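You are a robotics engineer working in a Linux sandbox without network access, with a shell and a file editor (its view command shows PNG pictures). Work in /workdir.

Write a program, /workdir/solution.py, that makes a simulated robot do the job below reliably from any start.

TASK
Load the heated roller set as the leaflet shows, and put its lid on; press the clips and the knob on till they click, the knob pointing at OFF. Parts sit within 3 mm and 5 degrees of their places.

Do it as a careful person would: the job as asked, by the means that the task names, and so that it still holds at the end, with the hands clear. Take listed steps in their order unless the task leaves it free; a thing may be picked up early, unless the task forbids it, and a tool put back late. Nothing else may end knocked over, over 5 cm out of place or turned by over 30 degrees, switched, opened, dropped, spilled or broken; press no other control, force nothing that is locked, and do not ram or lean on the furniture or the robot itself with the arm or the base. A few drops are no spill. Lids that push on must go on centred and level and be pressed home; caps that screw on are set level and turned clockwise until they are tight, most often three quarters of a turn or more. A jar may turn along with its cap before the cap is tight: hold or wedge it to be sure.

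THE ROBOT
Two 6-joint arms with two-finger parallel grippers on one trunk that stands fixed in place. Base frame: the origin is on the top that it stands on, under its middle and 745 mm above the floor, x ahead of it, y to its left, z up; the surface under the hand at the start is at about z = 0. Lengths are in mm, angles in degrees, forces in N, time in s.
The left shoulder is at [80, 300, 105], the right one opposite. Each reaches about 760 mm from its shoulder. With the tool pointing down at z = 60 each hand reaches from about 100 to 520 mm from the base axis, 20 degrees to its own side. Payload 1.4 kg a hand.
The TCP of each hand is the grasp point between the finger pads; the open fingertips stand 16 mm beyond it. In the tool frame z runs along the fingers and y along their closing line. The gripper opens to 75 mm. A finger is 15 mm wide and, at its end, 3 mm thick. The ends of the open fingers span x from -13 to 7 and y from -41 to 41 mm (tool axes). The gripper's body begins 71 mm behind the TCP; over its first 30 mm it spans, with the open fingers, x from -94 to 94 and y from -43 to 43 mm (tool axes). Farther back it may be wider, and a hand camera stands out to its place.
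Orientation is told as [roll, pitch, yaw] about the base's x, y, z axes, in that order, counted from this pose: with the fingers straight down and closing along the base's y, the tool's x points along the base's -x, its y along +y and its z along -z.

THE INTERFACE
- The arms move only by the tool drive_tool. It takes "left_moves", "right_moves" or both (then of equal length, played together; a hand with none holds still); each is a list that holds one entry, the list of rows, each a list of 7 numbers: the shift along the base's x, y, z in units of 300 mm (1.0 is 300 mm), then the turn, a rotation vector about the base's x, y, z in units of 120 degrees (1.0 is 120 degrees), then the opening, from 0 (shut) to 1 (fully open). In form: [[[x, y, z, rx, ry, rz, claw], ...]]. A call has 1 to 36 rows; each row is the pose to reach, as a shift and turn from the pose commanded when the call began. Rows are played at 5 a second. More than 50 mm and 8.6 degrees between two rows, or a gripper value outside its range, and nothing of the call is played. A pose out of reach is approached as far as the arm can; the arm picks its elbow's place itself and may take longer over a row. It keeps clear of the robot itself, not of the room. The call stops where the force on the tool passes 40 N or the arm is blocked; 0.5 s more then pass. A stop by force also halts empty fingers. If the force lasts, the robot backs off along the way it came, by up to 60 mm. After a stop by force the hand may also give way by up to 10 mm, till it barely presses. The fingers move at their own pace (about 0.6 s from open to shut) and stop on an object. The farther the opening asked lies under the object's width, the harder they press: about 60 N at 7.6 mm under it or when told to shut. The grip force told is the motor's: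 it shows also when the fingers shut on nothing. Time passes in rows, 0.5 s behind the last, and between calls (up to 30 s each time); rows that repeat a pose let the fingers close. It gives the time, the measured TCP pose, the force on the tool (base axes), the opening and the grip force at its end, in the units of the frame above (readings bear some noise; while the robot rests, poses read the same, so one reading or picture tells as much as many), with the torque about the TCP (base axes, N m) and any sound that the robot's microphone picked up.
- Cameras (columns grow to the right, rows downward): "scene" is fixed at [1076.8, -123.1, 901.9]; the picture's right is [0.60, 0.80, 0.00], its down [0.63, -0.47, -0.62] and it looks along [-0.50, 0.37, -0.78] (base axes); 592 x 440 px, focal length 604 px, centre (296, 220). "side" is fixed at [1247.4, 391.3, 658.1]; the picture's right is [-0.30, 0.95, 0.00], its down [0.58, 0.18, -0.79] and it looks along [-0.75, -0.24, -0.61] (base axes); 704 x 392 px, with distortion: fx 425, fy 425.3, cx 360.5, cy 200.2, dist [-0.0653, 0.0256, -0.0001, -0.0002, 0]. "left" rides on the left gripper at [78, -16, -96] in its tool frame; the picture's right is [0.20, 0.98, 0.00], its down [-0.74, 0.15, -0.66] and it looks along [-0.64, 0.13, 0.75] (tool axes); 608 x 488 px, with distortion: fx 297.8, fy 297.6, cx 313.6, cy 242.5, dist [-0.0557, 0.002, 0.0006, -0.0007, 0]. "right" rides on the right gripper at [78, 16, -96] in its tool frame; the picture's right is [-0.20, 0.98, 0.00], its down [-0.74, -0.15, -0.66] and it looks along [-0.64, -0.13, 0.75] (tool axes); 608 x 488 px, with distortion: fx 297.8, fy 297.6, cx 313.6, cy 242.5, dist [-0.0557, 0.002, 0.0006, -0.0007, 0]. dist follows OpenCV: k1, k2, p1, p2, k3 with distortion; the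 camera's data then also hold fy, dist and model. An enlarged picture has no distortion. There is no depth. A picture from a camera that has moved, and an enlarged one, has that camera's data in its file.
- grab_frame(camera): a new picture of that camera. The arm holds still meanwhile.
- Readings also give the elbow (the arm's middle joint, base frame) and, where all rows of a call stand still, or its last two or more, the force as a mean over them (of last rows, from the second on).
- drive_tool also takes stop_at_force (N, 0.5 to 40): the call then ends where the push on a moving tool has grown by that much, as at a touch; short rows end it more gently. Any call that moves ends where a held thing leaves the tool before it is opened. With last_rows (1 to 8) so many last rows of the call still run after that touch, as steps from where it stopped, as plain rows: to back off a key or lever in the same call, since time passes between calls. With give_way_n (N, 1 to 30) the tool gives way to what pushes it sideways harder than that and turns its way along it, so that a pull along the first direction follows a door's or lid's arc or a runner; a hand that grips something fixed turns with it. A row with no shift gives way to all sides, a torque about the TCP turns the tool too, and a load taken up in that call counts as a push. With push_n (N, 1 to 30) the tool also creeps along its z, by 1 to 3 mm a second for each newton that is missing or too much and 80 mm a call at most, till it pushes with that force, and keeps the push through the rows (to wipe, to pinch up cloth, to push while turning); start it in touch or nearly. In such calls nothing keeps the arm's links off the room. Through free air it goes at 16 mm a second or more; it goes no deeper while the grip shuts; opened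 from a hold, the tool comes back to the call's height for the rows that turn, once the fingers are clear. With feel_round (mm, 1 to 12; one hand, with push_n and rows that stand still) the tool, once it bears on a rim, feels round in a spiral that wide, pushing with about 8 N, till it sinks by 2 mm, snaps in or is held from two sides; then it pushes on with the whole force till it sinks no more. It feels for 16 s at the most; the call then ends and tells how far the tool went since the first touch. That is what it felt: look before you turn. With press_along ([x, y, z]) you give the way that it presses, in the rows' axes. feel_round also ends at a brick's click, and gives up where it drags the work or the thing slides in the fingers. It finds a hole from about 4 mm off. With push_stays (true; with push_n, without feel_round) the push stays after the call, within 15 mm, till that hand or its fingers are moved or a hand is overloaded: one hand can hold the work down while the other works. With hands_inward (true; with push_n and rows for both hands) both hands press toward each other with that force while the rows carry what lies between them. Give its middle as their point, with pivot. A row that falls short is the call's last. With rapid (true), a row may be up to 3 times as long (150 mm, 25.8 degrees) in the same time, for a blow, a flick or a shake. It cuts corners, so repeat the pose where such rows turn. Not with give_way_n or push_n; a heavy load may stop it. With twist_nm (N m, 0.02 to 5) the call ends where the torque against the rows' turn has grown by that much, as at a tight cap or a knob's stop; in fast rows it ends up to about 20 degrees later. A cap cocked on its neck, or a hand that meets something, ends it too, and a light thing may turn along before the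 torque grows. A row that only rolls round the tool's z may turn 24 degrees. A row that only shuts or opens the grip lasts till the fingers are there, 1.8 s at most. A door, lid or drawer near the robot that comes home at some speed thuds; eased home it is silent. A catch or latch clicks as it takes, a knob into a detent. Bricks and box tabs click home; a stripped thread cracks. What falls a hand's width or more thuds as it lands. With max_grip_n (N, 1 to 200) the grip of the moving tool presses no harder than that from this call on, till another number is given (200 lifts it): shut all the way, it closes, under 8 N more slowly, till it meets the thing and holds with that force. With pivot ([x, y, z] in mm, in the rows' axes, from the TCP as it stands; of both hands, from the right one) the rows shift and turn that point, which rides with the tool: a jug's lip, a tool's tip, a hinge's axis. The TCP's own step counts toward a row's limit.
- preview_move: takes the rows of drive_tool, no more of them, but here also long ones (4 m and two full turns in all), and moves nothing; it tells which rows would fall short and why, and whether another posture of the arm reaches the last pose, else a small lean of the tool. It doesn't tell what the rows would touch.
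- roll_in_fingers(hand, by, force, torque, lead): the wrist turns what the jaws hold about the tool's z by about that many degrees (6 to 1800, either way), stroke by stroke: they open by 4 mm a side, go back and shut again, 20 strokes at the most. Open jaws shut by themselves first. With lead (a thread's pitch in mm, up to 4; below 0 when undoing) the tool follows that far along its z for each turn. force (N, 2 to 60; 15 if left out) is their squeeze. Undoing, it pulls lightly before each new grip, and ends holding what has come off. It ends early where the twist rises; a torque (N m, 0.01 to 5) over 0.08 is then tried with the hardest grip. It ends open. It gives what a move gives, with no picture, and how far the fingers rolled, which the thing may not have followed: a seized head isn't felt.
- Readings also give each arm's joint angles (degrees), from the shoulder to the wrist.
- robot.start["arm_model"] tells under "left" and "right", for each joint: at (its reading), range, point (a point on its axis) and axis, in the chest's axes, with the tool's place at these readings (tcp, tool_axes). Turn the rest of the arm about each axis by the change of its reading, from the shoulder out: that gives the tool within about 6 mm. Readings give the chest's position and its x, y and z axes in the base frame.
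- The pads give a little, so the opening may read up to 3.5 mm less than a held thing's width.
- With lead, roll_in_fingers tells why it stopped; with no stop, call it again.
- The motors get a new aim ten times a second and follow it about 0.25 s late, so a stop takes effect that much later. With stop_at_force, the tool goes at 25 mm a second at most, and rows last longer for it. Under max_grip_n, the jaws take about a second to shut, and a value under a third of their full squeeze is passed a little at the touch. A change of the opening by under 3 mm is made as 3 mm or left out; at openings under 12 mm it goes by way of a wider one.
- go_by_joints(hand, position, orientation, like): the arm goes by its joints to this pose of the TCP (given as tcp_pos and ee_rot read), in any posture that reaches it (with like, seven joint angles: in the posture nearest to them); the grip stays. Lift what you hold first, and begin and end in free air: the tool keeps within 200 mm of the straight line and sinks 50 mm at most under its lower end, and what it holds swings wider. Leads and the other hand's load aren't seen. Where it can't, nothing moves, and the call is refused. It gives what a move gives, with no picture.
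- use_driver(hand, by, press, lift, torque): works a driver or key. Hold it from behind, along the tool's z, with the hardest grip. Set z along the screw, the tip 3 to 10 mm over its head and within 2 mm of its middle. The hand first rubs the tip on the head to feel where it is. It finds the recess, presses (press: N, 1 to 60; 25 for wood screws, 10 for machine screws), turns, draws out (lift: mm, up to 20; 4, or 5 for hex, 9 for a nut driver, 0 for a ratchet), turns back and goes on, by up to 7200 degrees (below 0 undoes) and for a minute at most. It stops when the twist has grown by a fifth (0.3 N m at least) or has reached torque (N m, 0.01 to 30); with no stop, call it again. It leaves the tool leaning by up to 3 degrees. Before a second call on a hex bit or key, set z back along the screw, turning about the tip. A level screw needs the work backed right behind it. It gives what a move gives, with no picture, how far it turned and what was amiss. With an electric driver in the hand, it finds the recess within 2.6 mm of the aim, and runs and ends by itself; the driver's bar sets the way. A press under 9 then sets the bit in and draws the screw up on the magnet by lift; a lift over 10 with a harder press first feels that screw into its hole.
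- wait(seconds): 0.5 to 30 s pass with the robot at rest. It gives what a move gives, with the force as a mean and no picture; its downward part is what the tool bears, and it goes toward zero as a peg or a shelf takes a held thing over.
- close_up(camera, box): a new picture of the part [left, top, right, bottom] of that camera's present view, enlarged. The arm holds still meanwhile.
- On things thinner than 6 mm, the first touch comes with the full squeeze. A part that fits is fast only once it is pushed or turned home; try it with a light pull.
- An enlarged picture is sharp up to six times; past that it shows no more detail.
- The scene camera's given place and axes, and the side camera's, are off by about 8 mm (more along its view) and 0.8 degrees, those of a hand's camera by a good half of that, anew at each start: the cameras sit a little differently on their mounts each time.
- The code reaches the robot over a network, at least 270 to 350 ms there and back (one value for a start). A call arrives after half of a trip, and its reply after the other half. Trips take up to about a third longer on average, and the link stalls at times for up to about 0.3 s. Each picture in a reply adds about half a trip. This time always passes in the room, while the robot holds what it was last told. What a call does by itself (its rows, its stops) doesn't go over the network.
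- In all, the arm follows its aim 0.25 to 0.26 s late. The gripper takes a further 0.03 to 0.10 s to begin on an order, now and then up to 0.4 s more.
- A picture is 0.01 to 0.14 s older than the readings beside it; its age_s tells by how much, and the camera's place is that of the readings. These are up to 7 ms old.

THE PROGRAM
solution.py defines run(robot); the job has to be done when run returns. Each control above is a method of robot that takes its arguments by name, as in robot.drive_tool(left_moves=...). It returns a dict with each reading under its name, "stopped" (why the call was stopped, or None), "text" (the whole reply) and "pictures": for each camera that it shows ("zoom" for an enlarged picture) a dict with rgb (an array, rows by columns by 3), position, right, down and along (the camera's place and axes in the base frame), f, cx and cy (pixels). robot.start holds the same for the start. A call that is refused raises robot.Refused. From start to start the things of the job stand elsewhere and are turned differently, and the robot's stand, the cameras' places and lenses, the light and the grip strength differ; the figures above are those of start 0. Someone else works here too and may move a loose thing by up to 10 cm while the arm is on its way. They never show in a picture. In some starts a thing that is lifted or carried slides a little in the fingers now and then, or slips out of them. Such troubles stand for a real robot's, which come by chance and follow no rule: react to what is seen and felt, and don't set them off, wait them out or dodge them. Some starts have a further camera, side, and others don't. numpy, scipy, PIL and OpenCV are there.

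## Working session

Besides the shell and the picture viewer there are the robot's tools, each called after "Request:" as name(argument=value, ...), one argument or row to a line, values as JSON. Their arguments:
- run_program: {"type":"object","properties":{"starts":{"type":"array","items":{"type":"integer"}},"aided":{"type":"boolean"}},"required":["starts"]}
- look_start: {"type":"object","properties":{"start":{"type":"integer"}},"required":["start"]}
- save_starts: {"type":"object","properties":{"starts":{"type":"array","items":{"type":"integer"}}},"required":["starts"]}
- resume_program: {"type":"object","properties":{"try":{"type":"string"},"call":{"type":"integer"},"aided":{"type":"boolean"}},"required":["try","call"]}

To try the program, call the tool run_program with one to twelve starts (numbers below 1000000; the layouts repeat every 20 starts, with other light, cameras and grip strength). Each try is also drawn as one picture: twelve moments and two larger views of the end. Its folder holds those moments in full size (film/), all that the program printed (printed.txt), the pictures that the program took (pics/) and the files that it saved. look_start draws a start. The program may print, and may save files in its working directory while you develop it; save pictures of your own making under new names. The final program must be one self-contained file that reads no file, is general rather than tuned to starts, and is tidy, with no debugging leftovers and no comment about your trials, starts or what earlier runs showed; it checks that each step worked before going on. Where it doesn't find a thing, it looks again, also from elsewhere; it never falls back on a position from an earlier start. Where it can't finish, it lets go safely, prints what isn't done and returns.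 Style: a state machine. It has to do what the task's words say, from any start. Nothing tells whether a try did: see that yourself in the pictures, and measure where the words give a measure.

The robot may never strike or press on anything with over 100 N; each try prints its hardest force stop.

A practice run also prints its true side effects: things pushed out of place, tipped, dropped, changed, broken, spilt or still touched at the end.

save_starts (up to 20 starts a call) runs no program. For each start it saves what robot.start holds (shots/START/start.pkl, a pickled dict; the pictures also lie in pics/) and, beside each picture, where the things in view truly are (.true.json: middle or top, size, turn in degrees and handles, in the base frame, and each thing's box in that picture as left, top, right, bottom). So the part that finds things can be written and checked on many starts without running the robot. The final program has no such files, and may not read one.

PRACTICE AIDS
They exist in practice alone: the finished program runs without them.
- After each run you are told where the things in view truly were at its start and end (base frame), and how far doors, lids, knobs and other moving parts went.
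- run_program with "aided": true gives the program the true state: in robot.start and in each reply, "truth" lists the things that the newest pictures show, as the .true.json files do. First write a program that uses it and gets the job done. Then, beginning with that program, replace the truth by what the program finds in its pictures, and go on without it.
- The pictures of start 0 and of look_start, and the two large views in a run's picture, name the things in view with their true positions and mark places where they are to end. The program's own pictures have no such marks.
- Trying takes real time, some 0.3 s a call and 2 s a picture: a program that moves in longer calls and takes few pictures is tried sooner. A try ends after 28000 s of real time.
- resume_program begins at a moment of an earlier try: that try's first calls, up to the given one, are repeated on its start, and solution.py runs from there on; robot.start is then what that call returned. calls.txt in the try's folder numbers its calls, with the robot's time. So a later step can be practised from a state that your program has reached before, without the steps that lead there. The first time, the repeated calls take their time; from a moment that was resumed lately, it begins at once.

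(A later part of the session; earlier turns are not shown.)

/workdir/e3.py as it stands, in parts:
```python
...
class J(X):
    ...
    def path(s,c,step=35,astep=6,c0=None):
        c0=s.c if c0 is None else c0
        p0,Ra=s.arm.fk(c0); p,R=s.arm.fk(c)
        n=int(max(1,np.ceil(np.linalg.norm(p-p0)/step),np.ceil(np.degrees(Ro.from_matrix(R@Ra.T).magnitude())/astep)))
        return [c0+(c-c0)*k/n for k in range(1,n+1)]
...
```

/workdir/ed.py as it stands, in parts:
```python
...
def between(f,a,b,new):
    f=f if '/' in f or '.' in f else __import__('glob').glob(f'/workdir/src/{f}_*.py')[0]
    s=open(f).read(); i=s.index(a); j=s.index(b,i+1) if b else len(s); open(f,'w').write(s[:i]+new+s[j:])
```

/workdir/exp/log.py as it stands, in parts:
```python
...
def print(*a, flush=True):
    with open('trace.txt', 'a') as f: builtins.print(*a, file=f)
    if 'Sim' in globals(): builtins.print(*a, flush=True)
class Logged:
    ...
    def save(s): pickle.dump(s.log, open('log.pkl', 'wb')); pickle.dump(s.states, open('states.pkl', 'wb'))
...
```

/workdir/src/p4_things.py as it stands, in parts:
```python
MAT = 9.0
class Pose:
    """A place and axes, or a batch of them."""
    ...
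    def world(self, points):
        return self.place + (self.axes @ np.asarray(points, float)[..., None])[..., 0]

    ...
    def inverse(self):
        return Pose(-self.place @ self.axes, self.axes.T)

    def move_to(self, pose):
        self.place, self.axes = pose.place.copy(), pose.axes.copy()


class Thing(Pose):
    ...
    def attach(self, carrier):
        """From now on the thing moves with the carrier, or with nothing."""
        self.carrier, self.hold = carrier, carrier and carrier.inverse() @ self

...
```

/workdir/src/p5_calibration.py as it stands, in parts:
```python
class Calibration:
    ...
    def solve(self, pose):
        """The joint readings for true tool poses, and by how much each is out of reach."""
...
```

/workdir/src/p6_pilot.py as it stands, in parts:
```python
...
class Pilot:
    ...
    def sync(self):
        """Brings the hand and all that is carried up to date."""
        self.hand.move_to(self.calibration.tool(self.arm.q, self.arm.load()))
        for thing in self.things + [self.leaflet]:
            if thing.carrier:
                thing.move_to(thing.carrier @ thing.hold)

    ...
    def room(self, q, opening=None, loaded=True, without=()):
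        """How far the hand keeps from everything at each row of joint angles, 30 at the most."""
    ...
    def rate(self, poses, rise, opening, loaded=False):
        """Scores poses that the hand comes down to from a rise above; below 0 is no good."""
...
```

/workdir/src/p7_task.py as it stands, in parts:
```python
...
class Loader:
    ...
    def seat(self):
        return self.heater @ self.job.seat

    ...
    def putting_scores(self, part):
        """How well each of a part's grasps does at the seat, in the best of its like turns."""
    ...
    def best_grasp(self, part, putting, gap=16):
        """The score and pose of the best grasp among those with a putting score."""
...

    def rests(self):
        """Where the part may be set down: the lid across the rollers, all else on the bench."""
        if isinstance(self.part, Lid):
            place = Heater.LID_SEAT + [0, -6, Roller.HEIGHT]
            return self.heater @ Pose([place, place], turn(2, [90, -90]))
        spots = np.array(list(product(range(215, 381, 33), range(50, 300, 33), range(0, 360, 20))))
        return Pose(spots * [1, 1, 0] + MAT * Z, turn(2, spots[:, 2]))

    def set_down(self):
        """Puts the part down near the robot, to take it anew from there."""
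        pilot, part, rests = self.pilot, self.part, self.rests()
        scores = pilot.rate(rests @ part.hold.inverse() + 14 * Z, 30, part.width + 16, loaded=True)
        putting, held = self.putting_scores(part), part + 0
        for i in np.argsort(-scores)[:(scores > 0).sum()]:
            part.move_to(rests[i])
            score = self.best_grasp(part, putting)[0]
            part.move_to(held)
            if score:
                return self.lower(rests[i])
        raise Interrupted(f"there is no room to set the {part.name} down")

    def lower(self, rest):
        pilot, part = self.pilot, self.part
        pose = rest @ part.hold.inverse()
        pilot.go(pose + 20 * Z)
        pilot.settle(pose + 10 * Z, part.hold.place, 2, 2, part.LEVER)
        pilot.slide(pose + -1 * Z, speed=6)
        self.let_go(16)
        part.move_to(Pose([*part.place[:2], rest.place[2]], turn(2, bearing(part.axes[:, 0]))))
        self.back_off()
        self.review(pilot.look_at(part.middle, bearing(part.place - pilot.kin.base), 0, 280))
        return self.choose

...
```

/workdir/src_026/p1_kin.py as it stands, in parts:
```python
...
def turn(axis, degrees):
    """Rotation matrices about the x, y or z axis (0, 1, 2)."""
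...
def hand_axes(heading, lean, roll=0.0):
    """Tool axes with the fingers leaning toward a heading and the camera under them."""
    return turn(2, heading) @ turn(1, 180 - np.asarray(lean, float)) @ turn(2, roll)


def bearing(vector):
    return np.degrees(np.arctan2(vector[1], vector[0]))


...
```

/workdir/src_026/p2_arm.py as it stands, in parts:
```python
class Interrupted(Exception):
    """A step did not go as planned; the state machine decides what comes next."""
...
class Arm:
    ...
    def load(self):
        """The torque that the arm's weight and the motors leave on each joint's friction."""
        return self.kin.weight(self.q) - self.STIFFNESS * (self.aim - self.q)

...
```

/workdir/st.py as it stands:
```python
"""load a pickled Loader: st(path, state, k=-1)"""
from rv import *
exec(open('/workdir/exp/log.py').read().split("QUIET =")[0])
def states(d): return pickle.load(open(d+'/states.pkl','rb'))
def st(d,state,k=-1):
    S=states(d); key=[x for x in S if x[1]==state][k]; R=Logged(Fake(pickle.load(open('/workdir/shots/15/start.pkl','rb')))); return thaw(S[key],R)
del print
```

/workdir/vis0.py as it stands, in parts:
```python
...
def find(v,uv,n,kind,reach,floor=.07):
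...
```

```bash
cd /workdir && cat > k11.py <<'E'
from st import *
np.set_printoptions(precision=1,suppress=True,linewidth=200)
L=st(sys.argv[1],'set_down',int(sys.argv[2])); p=L.pilot; part=L.part; p.sync()
print(p.kin.limits.T)
part.attach(None)
for lean in (56,60,64):
  for h in (-80,-70,-60,-50,20,30,40,50):
    g=Pose(part.GRASP,hand_axes(h,lean)); 
    part.move_to(L.seat); out=[]
    for up in (-2,81):
        q,s=p.calibration.solve(L.seat@g+up*Z); out+=[q,round(float(s),1),round(float(p.room(q[None],part.width+16,False,without=[part])[0]))]
    q,s=p.calibration.solve(L.seat@g); print(lean,h,*out,'self',round(float(p.room(q[None],part.width+16,False)[0])))
E
python3 k11.py /tmp/dry9 1
```

```text
[[-145.   -85.    18.8  -85.     5.  -115. ]
 [ 170.   115.   172.    85.   175.   115. ]]
56 -80 [  6.7  57.5  23.6  76.3  34.2 -61.6] 9.8 30 [  6.7  50.2  23.7  83.   34.2 -61.7] 54.6 30 self -4
56 -70 [  7.5  44.1  49.   52.6  39.3 -46.5] 0.0 30 [  7.5  48.8  23.7  73.4  39.3 -46.5] 24.0 30 self 21
56 -60 [  8.8  35.6  64.8  36.5  46.3 -34. ] 0.0 28 [  8.7  47.   25.   65.   46.2 -34. ] 0.0 30 self 7
56 -50 [ 10.4  30.3  74.4  26.   54.6 -23.7] 0.0 20 [ 10.3  35.1  47.6  48.2  54.6 -23.8] 0.0 30 self -4
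56 20 [ 26.4  32.3  70.6  30.5 123.7  31.7] 0.0 14 [ 26.3  38.7  40.7  54.  123.6  31.6] 0.0 30 self -4
56 30 [ 27.9  38.7  58.8  43.1 131.5  42.7] 0.0 11 [ 27.8  48.   23.6  68.9 131.4  42.6] 9.7 30 self -4
56 40 [ 29.   50.1  37.1  63.2 137.7  56.1] 0.0 6 [ 28.9  49.1  23.7  77.6 137.6  56. ] 36.4 30 self -1
56 50 [ 29.6  57.9  23.7  81.7 141.8  72. ] 24.6 -3 [ 29.5  50.6  23.7  83.  141.7  71.8] 73.3 30 self -27
60 -80 [  5.8  58.2  23.6  73.7  30.3 -60.5] 1.3 30 [  5.7  50.6  23.7  81.3  30.3 -60.6] 44.7 30 self 22
60 -70 [  6.6  41.   56.9  44.5  35.9 -44.4] 0.0 30 [  6.6  49.2  23.6  69.6  35.8 -44.5] 11.7 30 self 19
60 -60 [  7.9  33.1  71.5  28.4  43.5 -31.8] 0.0 25 [  7.9  38.4  43.6  51.1  43.4 -31.8] 0.0 30 self 6
60 -50 [  9.7  28.   80.7  18.   52.5 -21.8] 0.0 17 [  9.6  30.4  58.1  38.3  52.4 -21.9] 0.0 30 self -10
60 20 [ 27.2  29.9  77.   22.5 126.2  29.7] 0.0 10 [ 27.1  33.2  52.7  43.4 126.1  29.6] 0.0 30 self -7
60 30 [ 28.8  36.   65.8  35.1 134.6  40.6] 0.0 7 [ 28.7  44.8  31.1  61.  134.5  40.5] 0.0 30 self -9
60 40 [ 29.9  46.1  46.8  54.9 141.3  54.5] 0.0 2 [ 29.8  49.6  23.7  74.4 141.3  54.3] 25.4 30 self -2
60 50 [ 30.6  58.5  23.7  79.9 145.8  71.7] 18.0 -4 [ 30.5  51.1  23.7  83.  145.8  71.5] 64.4 30 self -23
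64 -80 [  4.9  52.8  36.3  64.1  26.4 -58.8] 0.0 30 [  4.8  51.2  23.7  78.4  26.4 -58.9] 35.0 30 self 23
64 -70 [  5.7  38.5  63.8  36.3  32.5 -41.7] 0.0 30 [  5.7  48.3  26.7  63.6  32.5 -41.8] 0.0 30 self 17
64 -60 [  7.1  31.1  77.6  20.   40.7 -29.1] 0.0 23 [  7.1  33.6  54.6  40.6  40.7 -29.1] 0.0 30 self 4
64 -50 [  9.   26.2  86.5   9.7  50.4 -19.6] 0.0 14 [  9.   26.8  66.6  29.   50.3 -19.6] 0.0 30 self -12
64 20 [ 28.   28.   82.9  14.3 128.6  27.4] 0.0 8 [ 27.9  29.3  61.9  33.9 128.5  27.3] 0.0 30 self -9
64 30 [ 29.7  33.8  72.1  26.9 137.6  38. ] 0.0 5 [ 29.5  38.1  46.   48.7 137.6  37.9] 0.0 30 self -11
64 40 [ 30.8  43.1  54.5  46.8 145.   52.2] 0.0 2 [ 30.7  50.1  23.6  70.5 144.9  52.1] 13.8 30 self -4
64 50 [ 31.5  59.3  23.6  77.9 149.8  71. ] 11.2 -6 [ 31.4  51.7  23.7  83.  149.8  70.8] 54.8 28 self -9
```

View /workdir/start0/pics/000_scene.png

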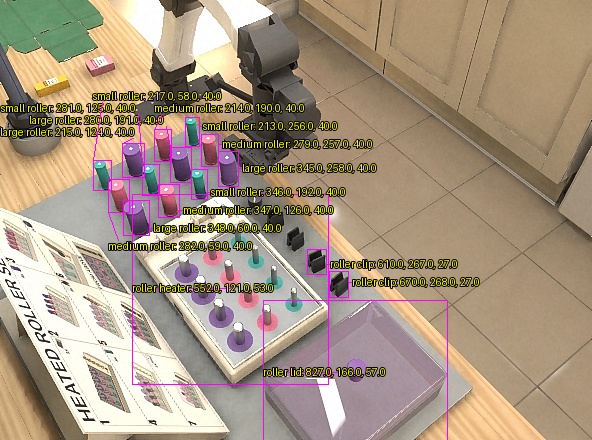

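```bash
cd /workdir && for s in 40 41 43 45 46 48; do echo == $s; grep -A400 '] stretch' runs/026_start$s/trace.txt | grep -E 'look|\] (set_down|choose|align|check_lid|grasp)|^lid' | sed -e 's/.*at \[/[/' | tr '\n' ' ' | cut -c1-1100; echo; done
```

```text
== 40
[632.9 205.3 174. ] lean 48 heading -20 [501.  122.9 135.2] lean 60 heading 1 [453.5 127.4 181.8] lean 17 heading -22 [460 889s] choose [631.9 208.9 172.2] lean 48 heading -20 [716.4 185.3 184.9] lean 63 heading -10 [468 910s] grasp [471 916s] set_down [419.8 142.  273.3] lean 39 heading -21 [478 934s] choose [543.8 119.  248.8] lean 60 heading 17 [541.2 116.2 203.6] lean 60 heading 17 [482 942s] grasp [486 950s] align [544.2 122.2 216.9] lean 60 heading -74 [541.6 123.9 189.6] lean 60 heading -74 [542.1 124.6 157.9] lean 60 heading -74 [500 979s] check_lid [476.9 183.7 220.9] lean 31 heading -54 [459.4  98.4 220.5] lean 32 heading 5 lid 0.811965811965812 [-0.9 -6.3  4.2] [  -0.3   -3.3 -179.5] [504 987s] choose [538.5 120.3 188.8] lean 45 heading -21 [535.  120.9 150.9] lean 45 heading -21 [508 995s] grasp [512 1004s] align [538.9 125.  217.8] lean 44 heading -19 [538.6 125.7 189.1] lean 44 heading -18 [539.5 125.  159. ] lean 44 heading -19 [527 1030s] check_lid [477.3 181.5 215.4] lean 30 heading -57 [461.7  99.  218.5] lean 31 heading 5 lid 0.7149122807017544 [-0.1  0.8  1. ] [  

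== 41
[645.6 213.9 176.3] lean 49 heading -20 [513.3 133.7 139.9] lean 61 heading 0 [463.2 141.9 183.1] lean 18 heading -22 [451 854s] choose [643.6 216.9 169.9] lean 48 heading -20 [730.  186.7 181.8] lean 64 heading -9 [459 876s] grasp [464 886s] set_down [431.2 149.9 275.7] lean 41 heading -19 [473 907s] choose [553.4 126.4 250. ] lean 57 heading 20 [549.9 125.1 209.5] lean 56 heading 20 [477 914s] grasp [481 922s] align [551.4 135.6 222.1] lean 56 heading -69 [553.1 136.3 192.9] lean 55 heading -69 [552.4 133.5 162.4] lean 56 heading -69 [501 962s] check_lid [487.5 193.5 222.7] lean 31 heading -55 [433.5 105.4 244.8] lean 31 heading 5 lid 0.777292576419214 [ 0.4 -4.1  3.8] [  -0.5   -3.2 -178.4] [505 970s] choose [552.5 134.7 188.4] lean 45 heading -16 [546.1 135.5 153.8] lean 45 heading -16 [509 978s] grasp [513 986s] align [548.5 136.4 216.5] lean 44 heading -14 [549.  136.8 189. ] lean 44 heading -14 [550.3 136.8 158.1] lean 43 heading -14 [527 1010s] check_lid [488.7 192.8 221.1] lean 32 heading -55 [434.5 106.3 246.6] lean 31 heading 5 lid 0.8177966101694916 [7.2 2.4 4.4] [   2.5 

== 43
[639.7 201.2 174.8] lean 49 heading -20 [508.9 119.6 137.3] lean 60 heading 1 [482.8 122.  151.2] lean 17 heading -22 [478 910s] choose [638.  201.3 175. ] lean 48 heading -20 [722.1 180.5 180.6] lean 63 heading -10 [485 929s] grasp [488 934s] set_down [426.9 138.6 274.1] lean 40 heading -21 [496 954s] choose [548.5 116.5 248.9] lean 57 heading 21 [544.  114.8 215. ] lean 57 heading 21 [500 961s] grasp [503 968s] align [545.5 122.1 218.2] lean 56 heading -68 [544.9 126.7 193. ] lean 56 heading -68 [544.7 125.9 163.9] lean 56 heading -67 [517 997s] check_lid [482.  181.1 218.7] lean 31 heading -55 [467.2  95.2 219.9] lean 32 heading 5 lid 0.7399103139013453 [-1.8 -0.4  1.3] [0.5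 0.4 0.4] lid level [-1.5 -0.7  0.9] [0.2 0.1 0.4] 

== 45
[640.3 204.3 175.3] lean 49 heading -20 [505.2 131.3 136.6] lean 60 heading -1 [455.9 133.3 182. ] lean 17 heading -23 [474 886s] choose [638.7 206.1 162.2] lean 47 heading -20 [724.5 182.8 185.9] lean 64 heading -10 [480 904s] grasp [558.6 294.9 207. ] lean 41 heading -36 [488 920s] choose [632.8 202.3 166.4] lean 47 heading -20 [720.  185.8 183.6] lean 62 heading -9 [495 940s] grasp [497 944s] set_down [423.6 143.8 274.4] lean 40 heading -20 [506 964s] choose [545.  124.7 246. ] lean 56 heading 20 [542.2 124.4 204.3] lean 56 heading 20 [510 972s] grasp [513 978s] align [543.  130.4 213.8] lean 56 heading -69 [541.2 130.5 185.3] lean 56 heading -69 [542.4 131.3 155.9] lean 56 heading -69 [529 1009s] check_lid [479.  191.  220.8] lean 31 heading -54 [464.  104.3 219.4] lean 31 heading 5 lid 0.7361111111111112 [-2.3  0.4  1.1] [0.8 0.5 0.8] lid level [-2.   0.4  0.7] [0.4 0.2 0.4] 

== 46
[636.9 187.9 169. ] lean 48 heading -20 [504.8 119.  135.5] lean 60 heading -2 [451.3 127.7 180.3] lean 17 heading -22 [496 946s] choose [639.2 187.7 177.5] lean 49 heading -20 [725.6 166.  182. ] lean 64 heading -11 [504 968s] grasp [530.5 138.8 199.4] lean 43 heading 1 [512 983s] choose [636.9 192.1 163.5] lean 47 heading -20 [726.3 166.5 178. ] lean 64 heading -11 [520 1005s] grasp [525 1014s] set_down [424.6 136.8 271.6] lean 39 heading -21 [534 1035s] choose [545.5 113.2 242.5] lean 59 heading 18 [540.2 113.9 203.2] lean 60 heading 18 [538 1043s] grasp [542 1051s] align [544.1 120.7 223.3] lean 61 heading -71 [541.1 121.7 188.7] lean 60 heading -72 [540.  121.6 153.4] lean 60 heading -72 [559 1086s] check_lid [474.2 178.2 224.1] lean 31 heading -54 [462.9  91.6 216.5] lean 31 heading 5 lid 0.7435897435897436 [-0.3 -3.6  4.2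] [-2.1  0.3  1.3] [563 1095s] choose [541.3 121.2 186.9] lean 44 heading -23 [535.9 120.9 149.1] lean 45 heading -24 [567 1103s] grasp [570 1109s] align [538.1 121.1 215.5] lean 44 heading -23 [540.9 120.8 185.6] lean 44 heading -23 [540.8 118.2 155. ] lean 4

== 48
[636.6 199.5 172.5] lean 49 heading -20 [503.3 125.3 134.7] lean 60 heading -1 [453.1 132.8 182.2] lean 18 heading -23 [531 1024s] choose [632.5 201.1 170.2] lean 48 heading -20 [719.8 177.7 181.4] lean 63 heading -10 [537 1042s] grasp [542 1051s] set_down [421.6 143.  269.1] lean 40 heading -21 [551 1072s] choose [542.2 120.8 241.4] lean 55 heading 20 [539.  118.2 207.5] lean 56 heading 19 [555 1079s] grasp [558 1085s] align [543.3 127.6 215.4] lean 56 heading -71 [542.3 129.5 189.7] lean 56 heading -70 [542.5 128.1 158.5] lean 56 heading -71 [573 1115s] check_lid [477.3 187.9 220.1] lean 31 heading -54 [427.9  97.  245.4] lean 32 heading 5 lid 0.7739130434782608 [-1.4  1.2  1. ] [0.3 0.3 0.9] lid level [-1.2  1.1  0.9] [0.1 0.2 0.9] 
```

```bash
cd /workdir && cat > k12.py <<'E'
from st import *
np.set_printoptions(precision=0,suppress=True,linewidth=200)
c=json.load(open('start0/pics/000_scene.json')); 
def onz(u,v,z=9):
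    d=np.array(c['along'])+(u-c['cx'])/c['f']*np.array(c['right'])+(v-c['cy'])/c['f']*np.array(c['down']); p=np.array(c['position']); return p+d*(z-p[2])/d[2]
for uv in ((0,190),(60,150),(130,103),(472,395),(425,438),(25,140)): print(uv,onz(*uv))
L=st(sys.argv[1],'set_down',int(sys.argv[2])); p=L.pilot; part=L.part; p.sync()
G=np.array(list(product(range(200,321,10),range(-100,261,20),range(0,360,10))))
rests=Pose(G*[1,1,0]+MAT*Z,turn(2,G[:,2])); poses=rests@part.hold.inverse()+14*Z
s=p.rate(poses,30,part.width+16,loaded=True)
print((s>0).sum(), 'heater',p.heater.place,'lid yaw now',bearing(part.axes[:,0]))
for i in np.argsort(-s)[:(s>0).sum()][::4][:40]: print(G[i],round(s[i]),'heading %.0f'%bearing(poses.axes[i][:,2]),p.calibration.solve(poses[i])[0])
E
python3 k12.py /tmp/dry9 1
```

```text
(0, 190) [  96. -118.    9.]
(60, 150) [61. 22.  9.]
(130, 103) [ 14. 207.   9.]
(472, 395) [942. 315.   9.]
(425, 438) [947. 211.   9.]
(25, 140) [-12. -26.   9.]
803 heater [544. 128.   0.] lid yaw now 88.91729902545492
[230 100  50] 51 heading -48 [ 50. -62. 166.   1.  90.   3.]
[220 100  50] 51 heading -48 [ 55. -65. 166.   4.  94.   5.]
[240 120  50] 50 heading -48 [ 39. -65. 166.   4.  79.   0.]
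[240  40  50] 50 heading -48 [ 61. -39. 161. -17. 100.   6.]
[240 120  60] 50 heading -38 [ 54. -65. 165.   4. 103.   7.]
[240  80  40] 50 heading -58 [ 41. -51. 164.  -8.  71.  -2.]
[240 100  60] 50 heading -38 [ 59. -57. 165.  -2. 108.   9.]
[250 140  60] 50 heading -38 [ 42. -68. 166.   7.  92.   4.]
[240 100  40] 50 heading -58 [ 34. -57. 165.  -3.  65.  -4.]
[250  60  60] 50 heading -38 [ 64. -41. 161. -14. 112.  10.]
[250 140  70] 49 heading -28 [ 57. -64. 165.   6. 115.  11.]
[250  20  60] 49 heading -38 [ 69. -28. 156. -21. 117.  12.]
[240  40  60] 49 heading -38 [ 69. -36. 159. -16. 118.  12.]
[240 120  40] 49 heading -58 [ 26. -61. 165.   3.  57.  -7.]
[260 100  70] 49 heading -28 [ 62. -48. 162.  -7. 121.  13.]
[240   0  60] 49 heading -38 [ 73. -23. 153. -22. 122.  13.]
[270 160  80] 49 heading -18 [ 54. -60. 164.   4. 122.  14.]
[260  80  70] 49 heading -28 [ 65. -41. 160. -11. 124.  14.]
[230 100  60] 49 heading -38 [ 64. -59. 165.   1. 112.  10.]
[260 160  80] 49 heading -18 [ 58. -62. 164.   8. 126.  15.]
[220 -20  10] 49 heading -88 [ 46. -19. 151. -24.  48. -10.]
[260 160  70] 49 heading -28 [ 45. -69. 166.   9. 104.   7.]
[ 210 -100    0] 49 heading -98 [ 55.  -1. 137. -27.  46. -11.]
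[270 200  90] 48 heading -8 [ 52. -66. 164.  12. 130.  17.]
[ 220 -100    0] 48 heading -98 [ 53.   0. 135. -26.  45. -11.]
[250 160  80] 48 heading -18 [ 63. -64. 164.  11. 131.  18.]
[290 220  80] 48 heading -18 [ 20. -70. 166.   9.  90.   3.]
[200 -60   0] 48 heading -98 [ 51. -10. 144. -25.  43. -12.]
[250   0  70] 48 heading -28 [ 76. -18. 149. -19. 133.  19.]
[210 -60   0] 48 heading -98 [ 50.  -8. 143. -24.  42. -13.]
[250 140  80] 48 heading -18 [ 67. -56. 163.   6. 135.  20.]
[220 -60   0] 48 heading -98 [ 48.  -7. 141. -24.  40. -14.]
[230   0  60] 48 heading -38 [ 76. -24. 154. -21. 124.  14.]
[240   0  70] 48 heading -28 [ 78. -19. 149. -18. 136.  21.]
[290 140  90] 48 heading -8 [ 60. -41. 159.  -5. 137.  21.]
[250 120  80] 48 heading -18 [ 70. -48. 161.   2. 138.  22.]
[200 -20   0] 48 heading -98 [ 45. -18. 149. -19.  37. -16.]
[240  80  20] 48 heading -78 [ 24. -39. 159.  -7.  37. -17.]
[260 180  90] 48 heading -8 [ 62. -60. 162.  13. 140.  23.]
[280 200  80] 48 heading -18 [ 34. -70. 166.  10. 103.   7.]
```

```bash
cd /workdir && cat > k12.py <<'E'
from st import *
np.set_printoptions(precision=0,suppress=True,linewidth=200)
L=st(sys.argv[1],'set_down',int(sys.argv[2])); p=L.pilot; part=L.part; p.sync()
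G=np.array(list(product(range(200,321,10),range(-120,261,20),range(0,360,10))))
rests=Pose(G*[1,1,0]+MAT*Z,turn(2,G[:,2])); poses=rests@part.hold.inverse()+14*Z
s=p.rate(poses,30,part.width+16,loaded=True); q=p.calibration.solve(poses)[0]
ok=np.flatnonzero((s>0)&(q[:,2]<148)); putting=L.putting_scores(part); part.attach(None)
print(len(ok))
for y in range(-120,100,20):
  row=[i for i in ok if G[i,1]==y and s[i]>42]
  if not row: continue
  for i in (min(row,key=lambda i:(G[i,2]+90)%180),max(row,key=lambda i:(G[i,2]+90)%180),min(row,key=lambda i:q[i,2])):
    part.move_to(rests[i]); sc,g=L.best_grasp(part,putting)
    print(G[i],round(s[i]),'heading %.0f'%bearing(poses.axes[i][:,2]),q[i],'regrasp',round(sc),g and (round(np.degrees(np.arccos(-g.axes[2,2]))),round(bearing(g.axes[:,2])),p.calibration.solve(part@g)[0]))
E
python3 k12.py /tmp/dry9 1; python3 - <<'E'
from PIL import Image
ims=[Image.open(f'/workdir/shots/{n}/pics/000_side.png') if __import__('os').path.exists(f'/workdir/shots/{n}/pics/000_side.png') else None for n in range(20)]
ims=[i for i in ims if i][:6]
W=Image.new('RGB',(704*2,392*3))
for k,i in enumerate(ims): W.paste(i.resize((704,392)),(704*(k%2),392*(k//2)))
W.save('/workdir/v/a.png')
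E
```

```text
322
[ 210 -120  350] 48 heading -108 [ 54.   6. 127. -21.  36. -17.] regrasp 145 (52, -35, array([ 77.,   7., 111.,  13., 112.,  23.]))
[ 210 -120   10] 49 heading -88 [ 61.  -1. 137. -31.  62.  -5.] regrasp 140 (60, -60, array([ 77.,   3., 122.,  -3., 110.,  17.]))
[ 220 -120  350] 48 heading -108 [ 52.   7. 126. -20.  35. -18.] regrasp 147 (48, -30, array([ 76.,  11., 104.,  21., 113.,  28.]))
[ 210 -100  350] 48 heading -108 [ 52.   3. 131. -20.  34. -18.] regrasp 145 (52, -35, array([ 76.,   3., 116.,  12., 111.,  23.]))
[ 210 -100   10] 49 heading -88 [ 59.  -5. 141. -31.  60.  -5.] regrasp 140 (60, -60, array([ 76.,  -1., 127.,  -4., 110.,  16.]))
[ 220 -100  350] 48 heading -108 [ 50.   4. 129. -19.  33. -19.] regrasp 147 (48, -30, array([ 75.,   7., 109.,  20., 112.,  27.]))
[210 -80 350] 48 heading -108 [ 49.  -0. 134. -18.  32. -20.] regrasp 145 (52, -35, array([ 75.,  -1., 121.,  12., 111.,  22.]))
[210 -80  10] 49 heading -88 [ 57.  -8. 144. -30.  58.  -6.] regrasp 140 (60, -60, array([ 75.,  -5., 131.,  -4., 109.,  16.]))
[220 -80 350] 47 heading -108 [ 48.   1. 132. -17.  31. -21.] regrasp 147 (48, -30, array([ 74.,   3., 114.,  20., 112.,  26.]))
[210 -60 350] 47 heading -108 [ 47.  -4. 136. -16.  29. -22.] regrasp 145 (52, -35, array([ 74.,  -5., 125.,  11., 110.,  21.]))
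[210 -60  10] 49 heading -88 [ 54. -13. 147. -28.  55.  -7.] regrasp 140 (60, -60, array([ 74., -10., 135.,  -4., 108.,  15.]))
[220 -60 350] 47 heading -108 [ 45.  -2. 135. -14.  28. -23.] regrasp 147 (48, -30, array([ 73.,  -1., 118.,  19., 111.,  26.]))
[210 -40 350] 47 heading -108 [ 44.  -7. 139. -12.  27. -25.] regrasp 145 (52, -35, array([ 73., -10., 129.,  12., 109.,  21.]))
[240 -40  70] 45 heading -28 [ 80.  -9. 141. -19. 137.  22.] regrasp 157 (48, 170, array([ 48.,  11., 102.,  47.,  42., -62.]))
[220 -40 350] 47 heading -108 [ 42.  -5. 137. -11.  26. -26.] regrasp 147 (48, -30, array([ 72.,  -6., 122.,  19., 110.,  25.]))
[260 -20  90] 42 heading -8 [ 80.  -1. 129.   4. 154.  43.] regrasp 158 (48, 170, array([ 46.,   1., 114.,  30.,  50., -41.]))
[250 -20  80] 43 heading -18 [ 80.  -8. 138. -11. 146.  30.] regrasp 157 (48, 170, array([ 45.,   4., 110.,  39.,  45., -52.]))
[220 -20 340] 43 heading -118 [ 38.   0. 126.  19.  15. -52.] regrasp 154 (48, -25, array([ 69., -11., 128.,  17., 105.,  19.]))
[260   0  90] 44 heading -8 [ 80.  -5. 134.   3. 154.  42.] regrasp 158 (48, 170, array([ 43.,  -1., 117.,  32.,  48., -44.]))
[250   0  80] 47 heading -18 [ 79. -12. 142. -11. 146.  29.] regrasp 157 (48, 170, array([ 43.,   2., 112.,  41.,  44., -56.]))
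[220   0 340] 45 heading -118 [ 35.  -1. 126.  29.  13. -62.] regrasp 154 (48, -25, array([ 67., -15., 131.,  18., 103.,  18.]))
[260  20  90] 46 heading -8 [ 79. -10. 138.   2. 153.  41.] regrasp 157 (48, 170, array([ 40.,  -4., 119.,  35.,  47., -47.]))
[240  20  80] 42 heading -18 [ 81. -18. 146.  -7. 147.  31.] regrasp 157 (48, 170, array([ 41.,  -2., 116.,  43.,  43., -58.]))
[230  20 340] 45 heading -118 [ 30.   3. 121.  46.  12. -78.] regrasp 157 (48, -20, array([ 65., -18., 133.,  19., 105.,  20.]))
[250  40  90] 46 heading -8 [ 80. -15. 141.   6. 154.  43.] regrasp 157 (48, 170, array([ 38.,  -8., 122.,  37.,  46., -49.]))
[230  40   0] 47 heading -98 [ 29. -20. 147.  -1.  23. -31.] regrasp 146 (48, -30, array([ 66., -20., 133.,  24., 113.,  28.]))
[240  40 340] 44 heading -118 [ 26.   7. 116.  65.  12. -96.] regrasp 159 (48, -15, array([ 62., -20., 134.,  21., 107.,  21.]))
[250  60  90] 47 heading -8 [ 79. -20. 145.   6. 154.  42.] regrasp 157 (48, 170, array([ 35., -10., 124.,  40.,  44., -53.]))
[230  60   0] 46 heading -98 [ 24. -22. 147.   8.  19. -39.] regrasp 147 (48, -30, array([ 64., -24., 136.,  25., 112.,  27.]))
[230  60 340] 44 heading -118 [  23.    7.  117.   74.   13. -107.] regrasp 157 (48, -20, array([ 60., -27., 138.,  22., 102.,  16.]))
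[210  80 350] 45 heading -108 [ 20. -13. 135.  50.  12. -80.] regrasp 146 (52, -35, array([ 61., -38., 146.,  21., 100.,  12.]))
[220  80   0] 46 heading -98 [ 20. -25. 147.  19.  16. -48.] regrasp 145 (52, -35, array([ 64., -35., 144.,  22., 109.,  21.]))
[240  80 350] 44 heading -108 [ 17.  -3. 127.  58.  12. -89.] regrasp 157 (48, -20, array([ 59., -28., 138.,  25., 108.,  23.]))
```

View /workdir/v/a.png

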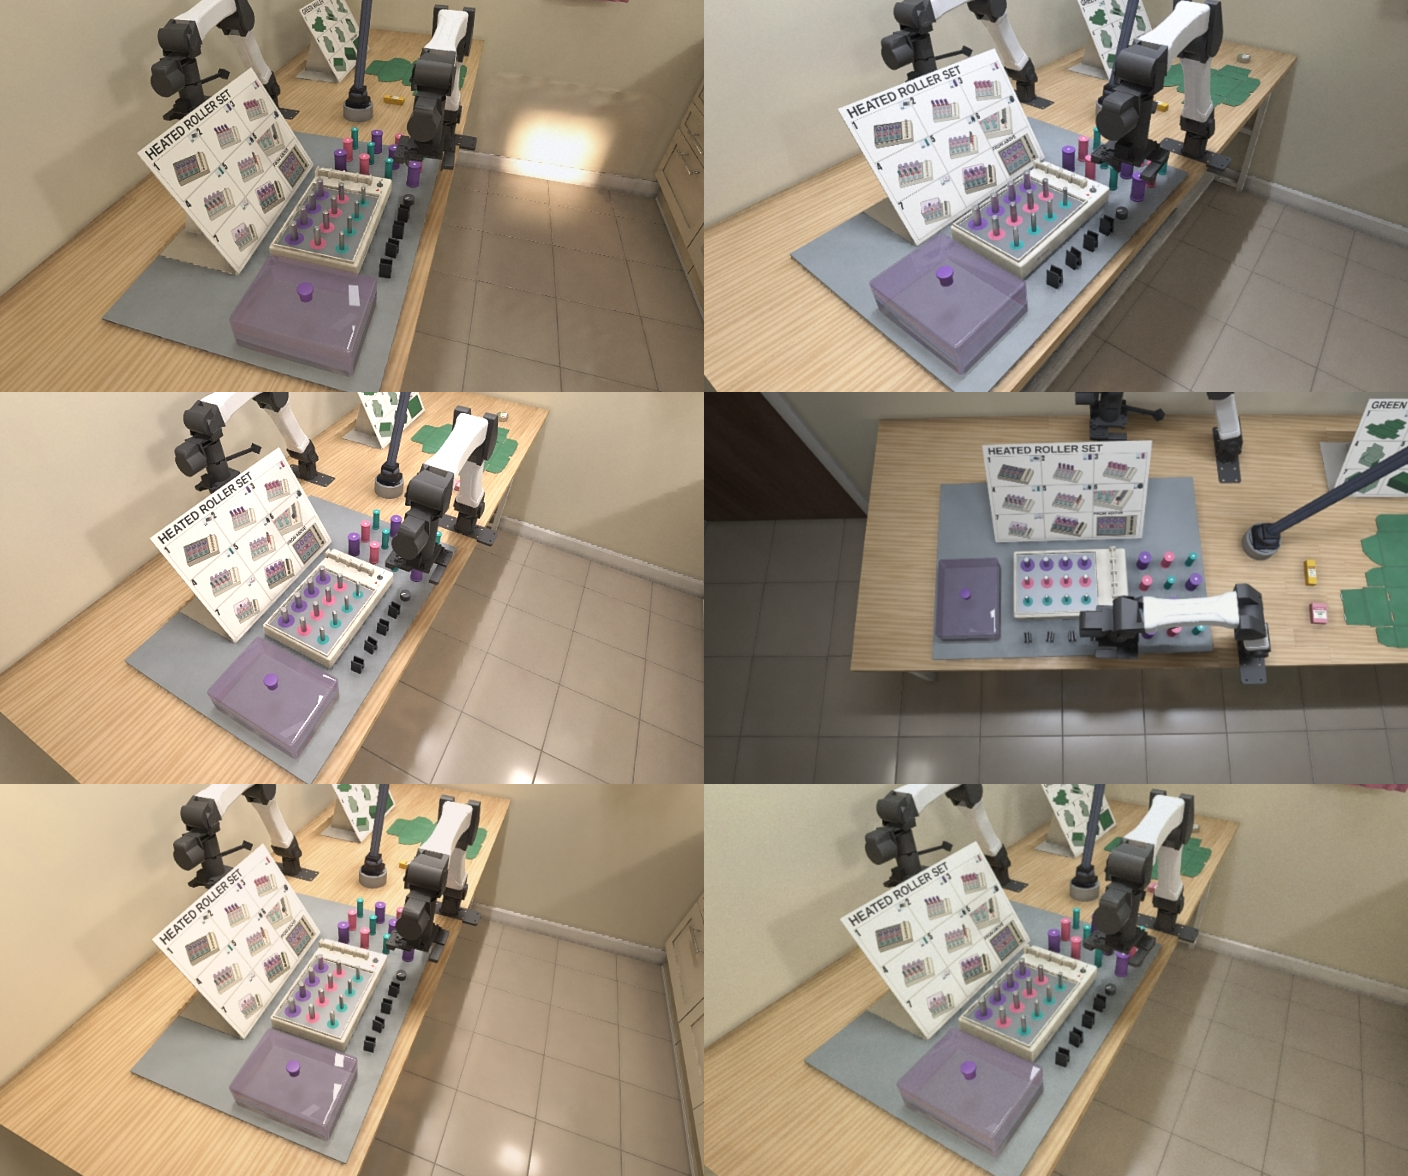

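```bash
cd /workdir
python3 - <<'E'
from ed import *
between('p7','    def rests(self):','    def lower(self, rest):','''    def set_down(self):
        """Puts the part down on the mat near the robot, to take it anew from there."""
        pilot, part = self.pilot, self.part
        spots = np.array(list(product(range(-335, -170, 23), range(-190, 160, 33), [MAT])))
        turns = turn(2, np.arange(0, 360, 10))[:, None]
        rests = Pose(*np.broadcast_arrays(self.heater.world(spots)[..., None], turns))
        rests = Pose(rests.place[..., 0].reshape(-1, 3), rests.axes.reshape(-1, 3, 3))
        scores = pilot.rate(rests @ part.hold.inverse() + 14 * Z, 30, part.width + 16, loaded=True)
        putting, choices = self.putting_scores(part), []
        part.attach(None)
        held = part + 0
        for i in np.argsort(-scores)[:(scores > 0).sum()]:
            part.move_to(rests[i])
            score = self.best_grasp(part, putting)[0]
            choices += [(score + scores[i], i)] * bool(score)
            if len(choices) > 8:
                break
        part.move_to(held)
        part.attach(self.hand)
        if not choices:
            raise Interrupted(f"there is no room to set the {part.name} down")
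        return self.lower(rests[max(choices)[1]])

''')
E
cat ed.py; grep -n "def lower" -B3 -A3 src/p7*.py
```

```text
def sub(f,a,b,n=1):
    f=f if '/' in f or '.' in f else __import__('glob').glob(f'/workdir/src/{f}_*.py')[0]
    s=open(f).read(); assert s.count(a)>=1,(f,a); assert n==0 or s.count(a)==1,('many',a); s=s.replace(a,b); open(f,'w').write(s)
def between(f,a,b,new):
    f=f if '/' in f or '.' in f else __import__('glob').glob(f'/workdir/src/{f}_*.py')[0]
    s=open(f).read(); i=s.index(a); j=s.index(b,i+1) if b else len(s); open(f,'w').write(s[:i]+new+s[j:])
466-            raise Interrupted(f"there is no room to set the {part.name} down")
467-        return self.lower(rests[max(choices)[1]])
468-
469:    def lower(self, rest):
470-        pilot, part = self.pilot, self.part
471-        pose = rest @ part.hold.inverse()
472-        pilot.go(pose + 20 * Z)
```

```bash
cd /workdir && python3 - <<'E'
import pickle,numpy as np,glob
np.set_printoptions(precision=0,suppress=True,linewidth=200)
for d in sorted(glob.glob('runs/02[68]_start*')):
    try: L=pickle.load(open(d+'/log.pkl','rb'))
    except Exception: continue
    q=np.array([r['left_joint angles'] for r in L if 'left_joint angles' in r])
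    print(d[5:],'J1',q[:,0].min(),q[:,0].max(),'elbow',np.sort(q[:,3])[-1:-30:-4],'J6',q[:,5].min(),q[:,5].max(),[r['text'][r['text'].find('would'):][:60] for r in L if 'out of reach' in r.get('text','')][:2])
E
grep -l "would meet" runs/025_start*/log.pkl | head -3; python3 - <<'E'
import pickle,glob
n=0
for d in sorted(glob.glob('/workdir/runs/025_start*')):
    L=pickle.load(open(d+'/log.pkl','rb'))
    for r in L:
        t=r.get('text','')
        if 'would meet' in t and n<10: n+=1; i=t.find('would meet'); print(d[-2:],r['left_joint angles'],r['left_tcp_pos'],t[max(0,i-90):i+70].replace('\n',' '))
E
```

```text
026_start40 J1 -17.1 63.1 elbow [153. 147. 146. 141. 140. 138. 138. 137.] J6 32.6 133.3 []
026_start41 J1 -24.5 57.5 elbow [160. 153. 151. 148. 142. 141. 136. 136.] J6 28.1 128.7 []
026_start42 J1 -15.9 53.7 elbow [153. 150. 148. 130. 126. 119. 115. 109.] J6 32.5 133.1 []
026_start43 J1 -19.8 58.1 elbow [159. 154. 154. 147. 146. 143. 140. 139.] J6 36.3 135.6 []
026_start44 J1 -15.0 63.7 elbow [158. 157. 154. 154. 153. 152. 150. 148.] J6 32.8 123.2 []
026_start45 J1 -20.5 57.3 elbow [157. 150. 147. 142. 141. 140. 140. 133.] J6 33.8 130.3 []
026_start46 J1 -22.5 57.6 elbow [160. 152. 144. 143. 142. 141. 140. 139.] J6 34.9 132.7 []
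026_start47 J1 -4.2 31.0 elbow [109.  66.  47.  32.] J6 71.5 110.6 []
026_start48 J1 -20.5 58.2 elbow [156. 156. 151. 149. 148. 145. 141. 140.] J6 34.3 132.4 []
026_start49 J1 -20.3 58.4 elbow [157. 152. 144. 140. 140. 139. 138. 137.] J6 36.4 135.9 []
026_start50 J1 -20.9 62.9 elbow [157. 150. 146. 142. 141. 139. 139. 139.] J6 32.0 140.4 []
026_start51 J1 -19.4 63.5 elbow [160. 155. 148. 148. 144. 144. 140. 140.] J6 30.3 145.2 []
028_start31 J1 -4.2 55.4 elbow [126. 124. 121.  98.  76.  66.  61.  56.] J6 62.4 104.2 []
028_start33 J1 -4.5 31.0 elbow [131. 127. 119. 105.  75.  62.  54.  52.] J6 53.4 103.5 []
028_start34 J1 -4.4 34.1 elbow [131. 128. 124. 108.  77.  66.  57.  55.] J6 61.1 106.0 []
028_start36 J1 -4.4 55.3 elbow [128. 126. 121. 120.  97.  69.  66.  56.] J6 62.6 111.1 []
028_start44 J1 -4.5 53.8 elbow [138. 138. 130. 102.  76.  66.  60.  41.] J6 67.9 106.2 []
028_start47 J1 -4.4 36.5 elbow [131. 126.  99.  77.  64.  57.  53.  51.] J6 66.8 115.8 []
028_start50 J1 -4.5 53.4 elbow [128. 122. 119. 107.  84.  67.  64.  60.] J6 65.0 105.7 []
028_start51 J1 -4.2 54.0 elbow [127. 122. 119.  98.  76.  66.  60.  55.] J6 63.1 102.8 []
runs/025_start30/log.pkl
runs/025_start31/log.pkl
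runs/025_start32/log.pkl
30 [68.2, -44.7, 0.0, 155.8, 40.3, 142.6, 52.6] [221.7, 194.6, 69.9] 8, 292.9] left hand out of reach, approached as far as the arm can: row 2 (row 2: the arm would meet the robot's body; short by 4.0 mm and 2.0 degrees) right_tc
30 [68.1, -45.4, 0.0, 156.6, 38.7, 141.3, 52.3] [220.3, 190.4, 66.4] 0, 290.0] left hand out of reach, approached as far as the arm can: row 5 (row 5: the arm would meet the robot's body; short by 5.0 mm and 1.0 degrees) right_tc
31 [69.7, -44.1, 0.0, 160.5, 22.6, 136.0, 35.3] [222.1, 155.5, 59.4] 1, 295.1] left hand out of reach, approached as far as the arm can: row 2 (row 2: the arm would meet the robot's body; short by 4.0 mm and 2.0 degrees) right_tc
31 [69.7, -44.1, 0.0, 160.5, 22.6, 136.0, 35.3] [222.1, 155.5, 59.4] 1, 295.1] left hand out of reach, approached as far as the arm can: row 2 (row 2: the arm would meet the robot's body; short by 5.0 mm and 2.0 degrees) right_tc
31 [69.7, -44.1, 0.0, 160.5, 22.6, 136.0, 35.3] [222.2, 155.5, 59.4] 1, 295.1] left hand out of reach, approached as far as the arm can: row 2 (row 2: the arm would meet the robot's body; short by 7.0 mm and 2.0 degrees) right_tc
32 [68.6, -54.7, 0.0, 154.6, 42.2, 135.7, 45.2] [209.5, 184.6, 87.8] 9, 257.1] left hand out of reach, approached as far as the arm can: row 4 (row 4: the arm would meet the robot's body; short by 13.0 mm and 2.0 degrees) right_t
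32 [67.2, -50.5, 0.0, 153.8, 42.1, 136.0, 47.1] [213.2, 186.0, 82.8] 1, 273.1] left hand out of reach, approached as far as the arm can: row 2 (row 2: the arm would meet the robot's body; short by 4.0 mm and 0.0 degrees) right_tc
32 [66.7, -49.8, 0.0, 153.8, 42.1, 136.4, 47.1] [214.8, 187.9, 81.5] 9, 274.8] left hand out of reach, approached as far as the arm can: row 2 (row 2: the arm would meet the robot's body; short by 9.0 mm and 1.0 degrees) right_tc
32 [70.4, -44.7, 0.0, 154.0, 43.4, 140.9, 54.9] [213.1, 187.3, 72.6] 9, 292.9] left hand out of reach, approached as far as the arm can: row 2 (row 2: the arm would meet the robot's body; short by 4.0 mm and 0.0 degrees) right_tc
32 [70.3, -44.6, 0.0, 154.1, 43.4, 140.9, 54.3] [213.1, 188.0, 72.4] 9, 292.9] left hand out of reach, approached as far as the arm can: row 2 (row 2: the arm would meet the robot's body; short by 12.0 mm and 2.0 degrees) right_t
```

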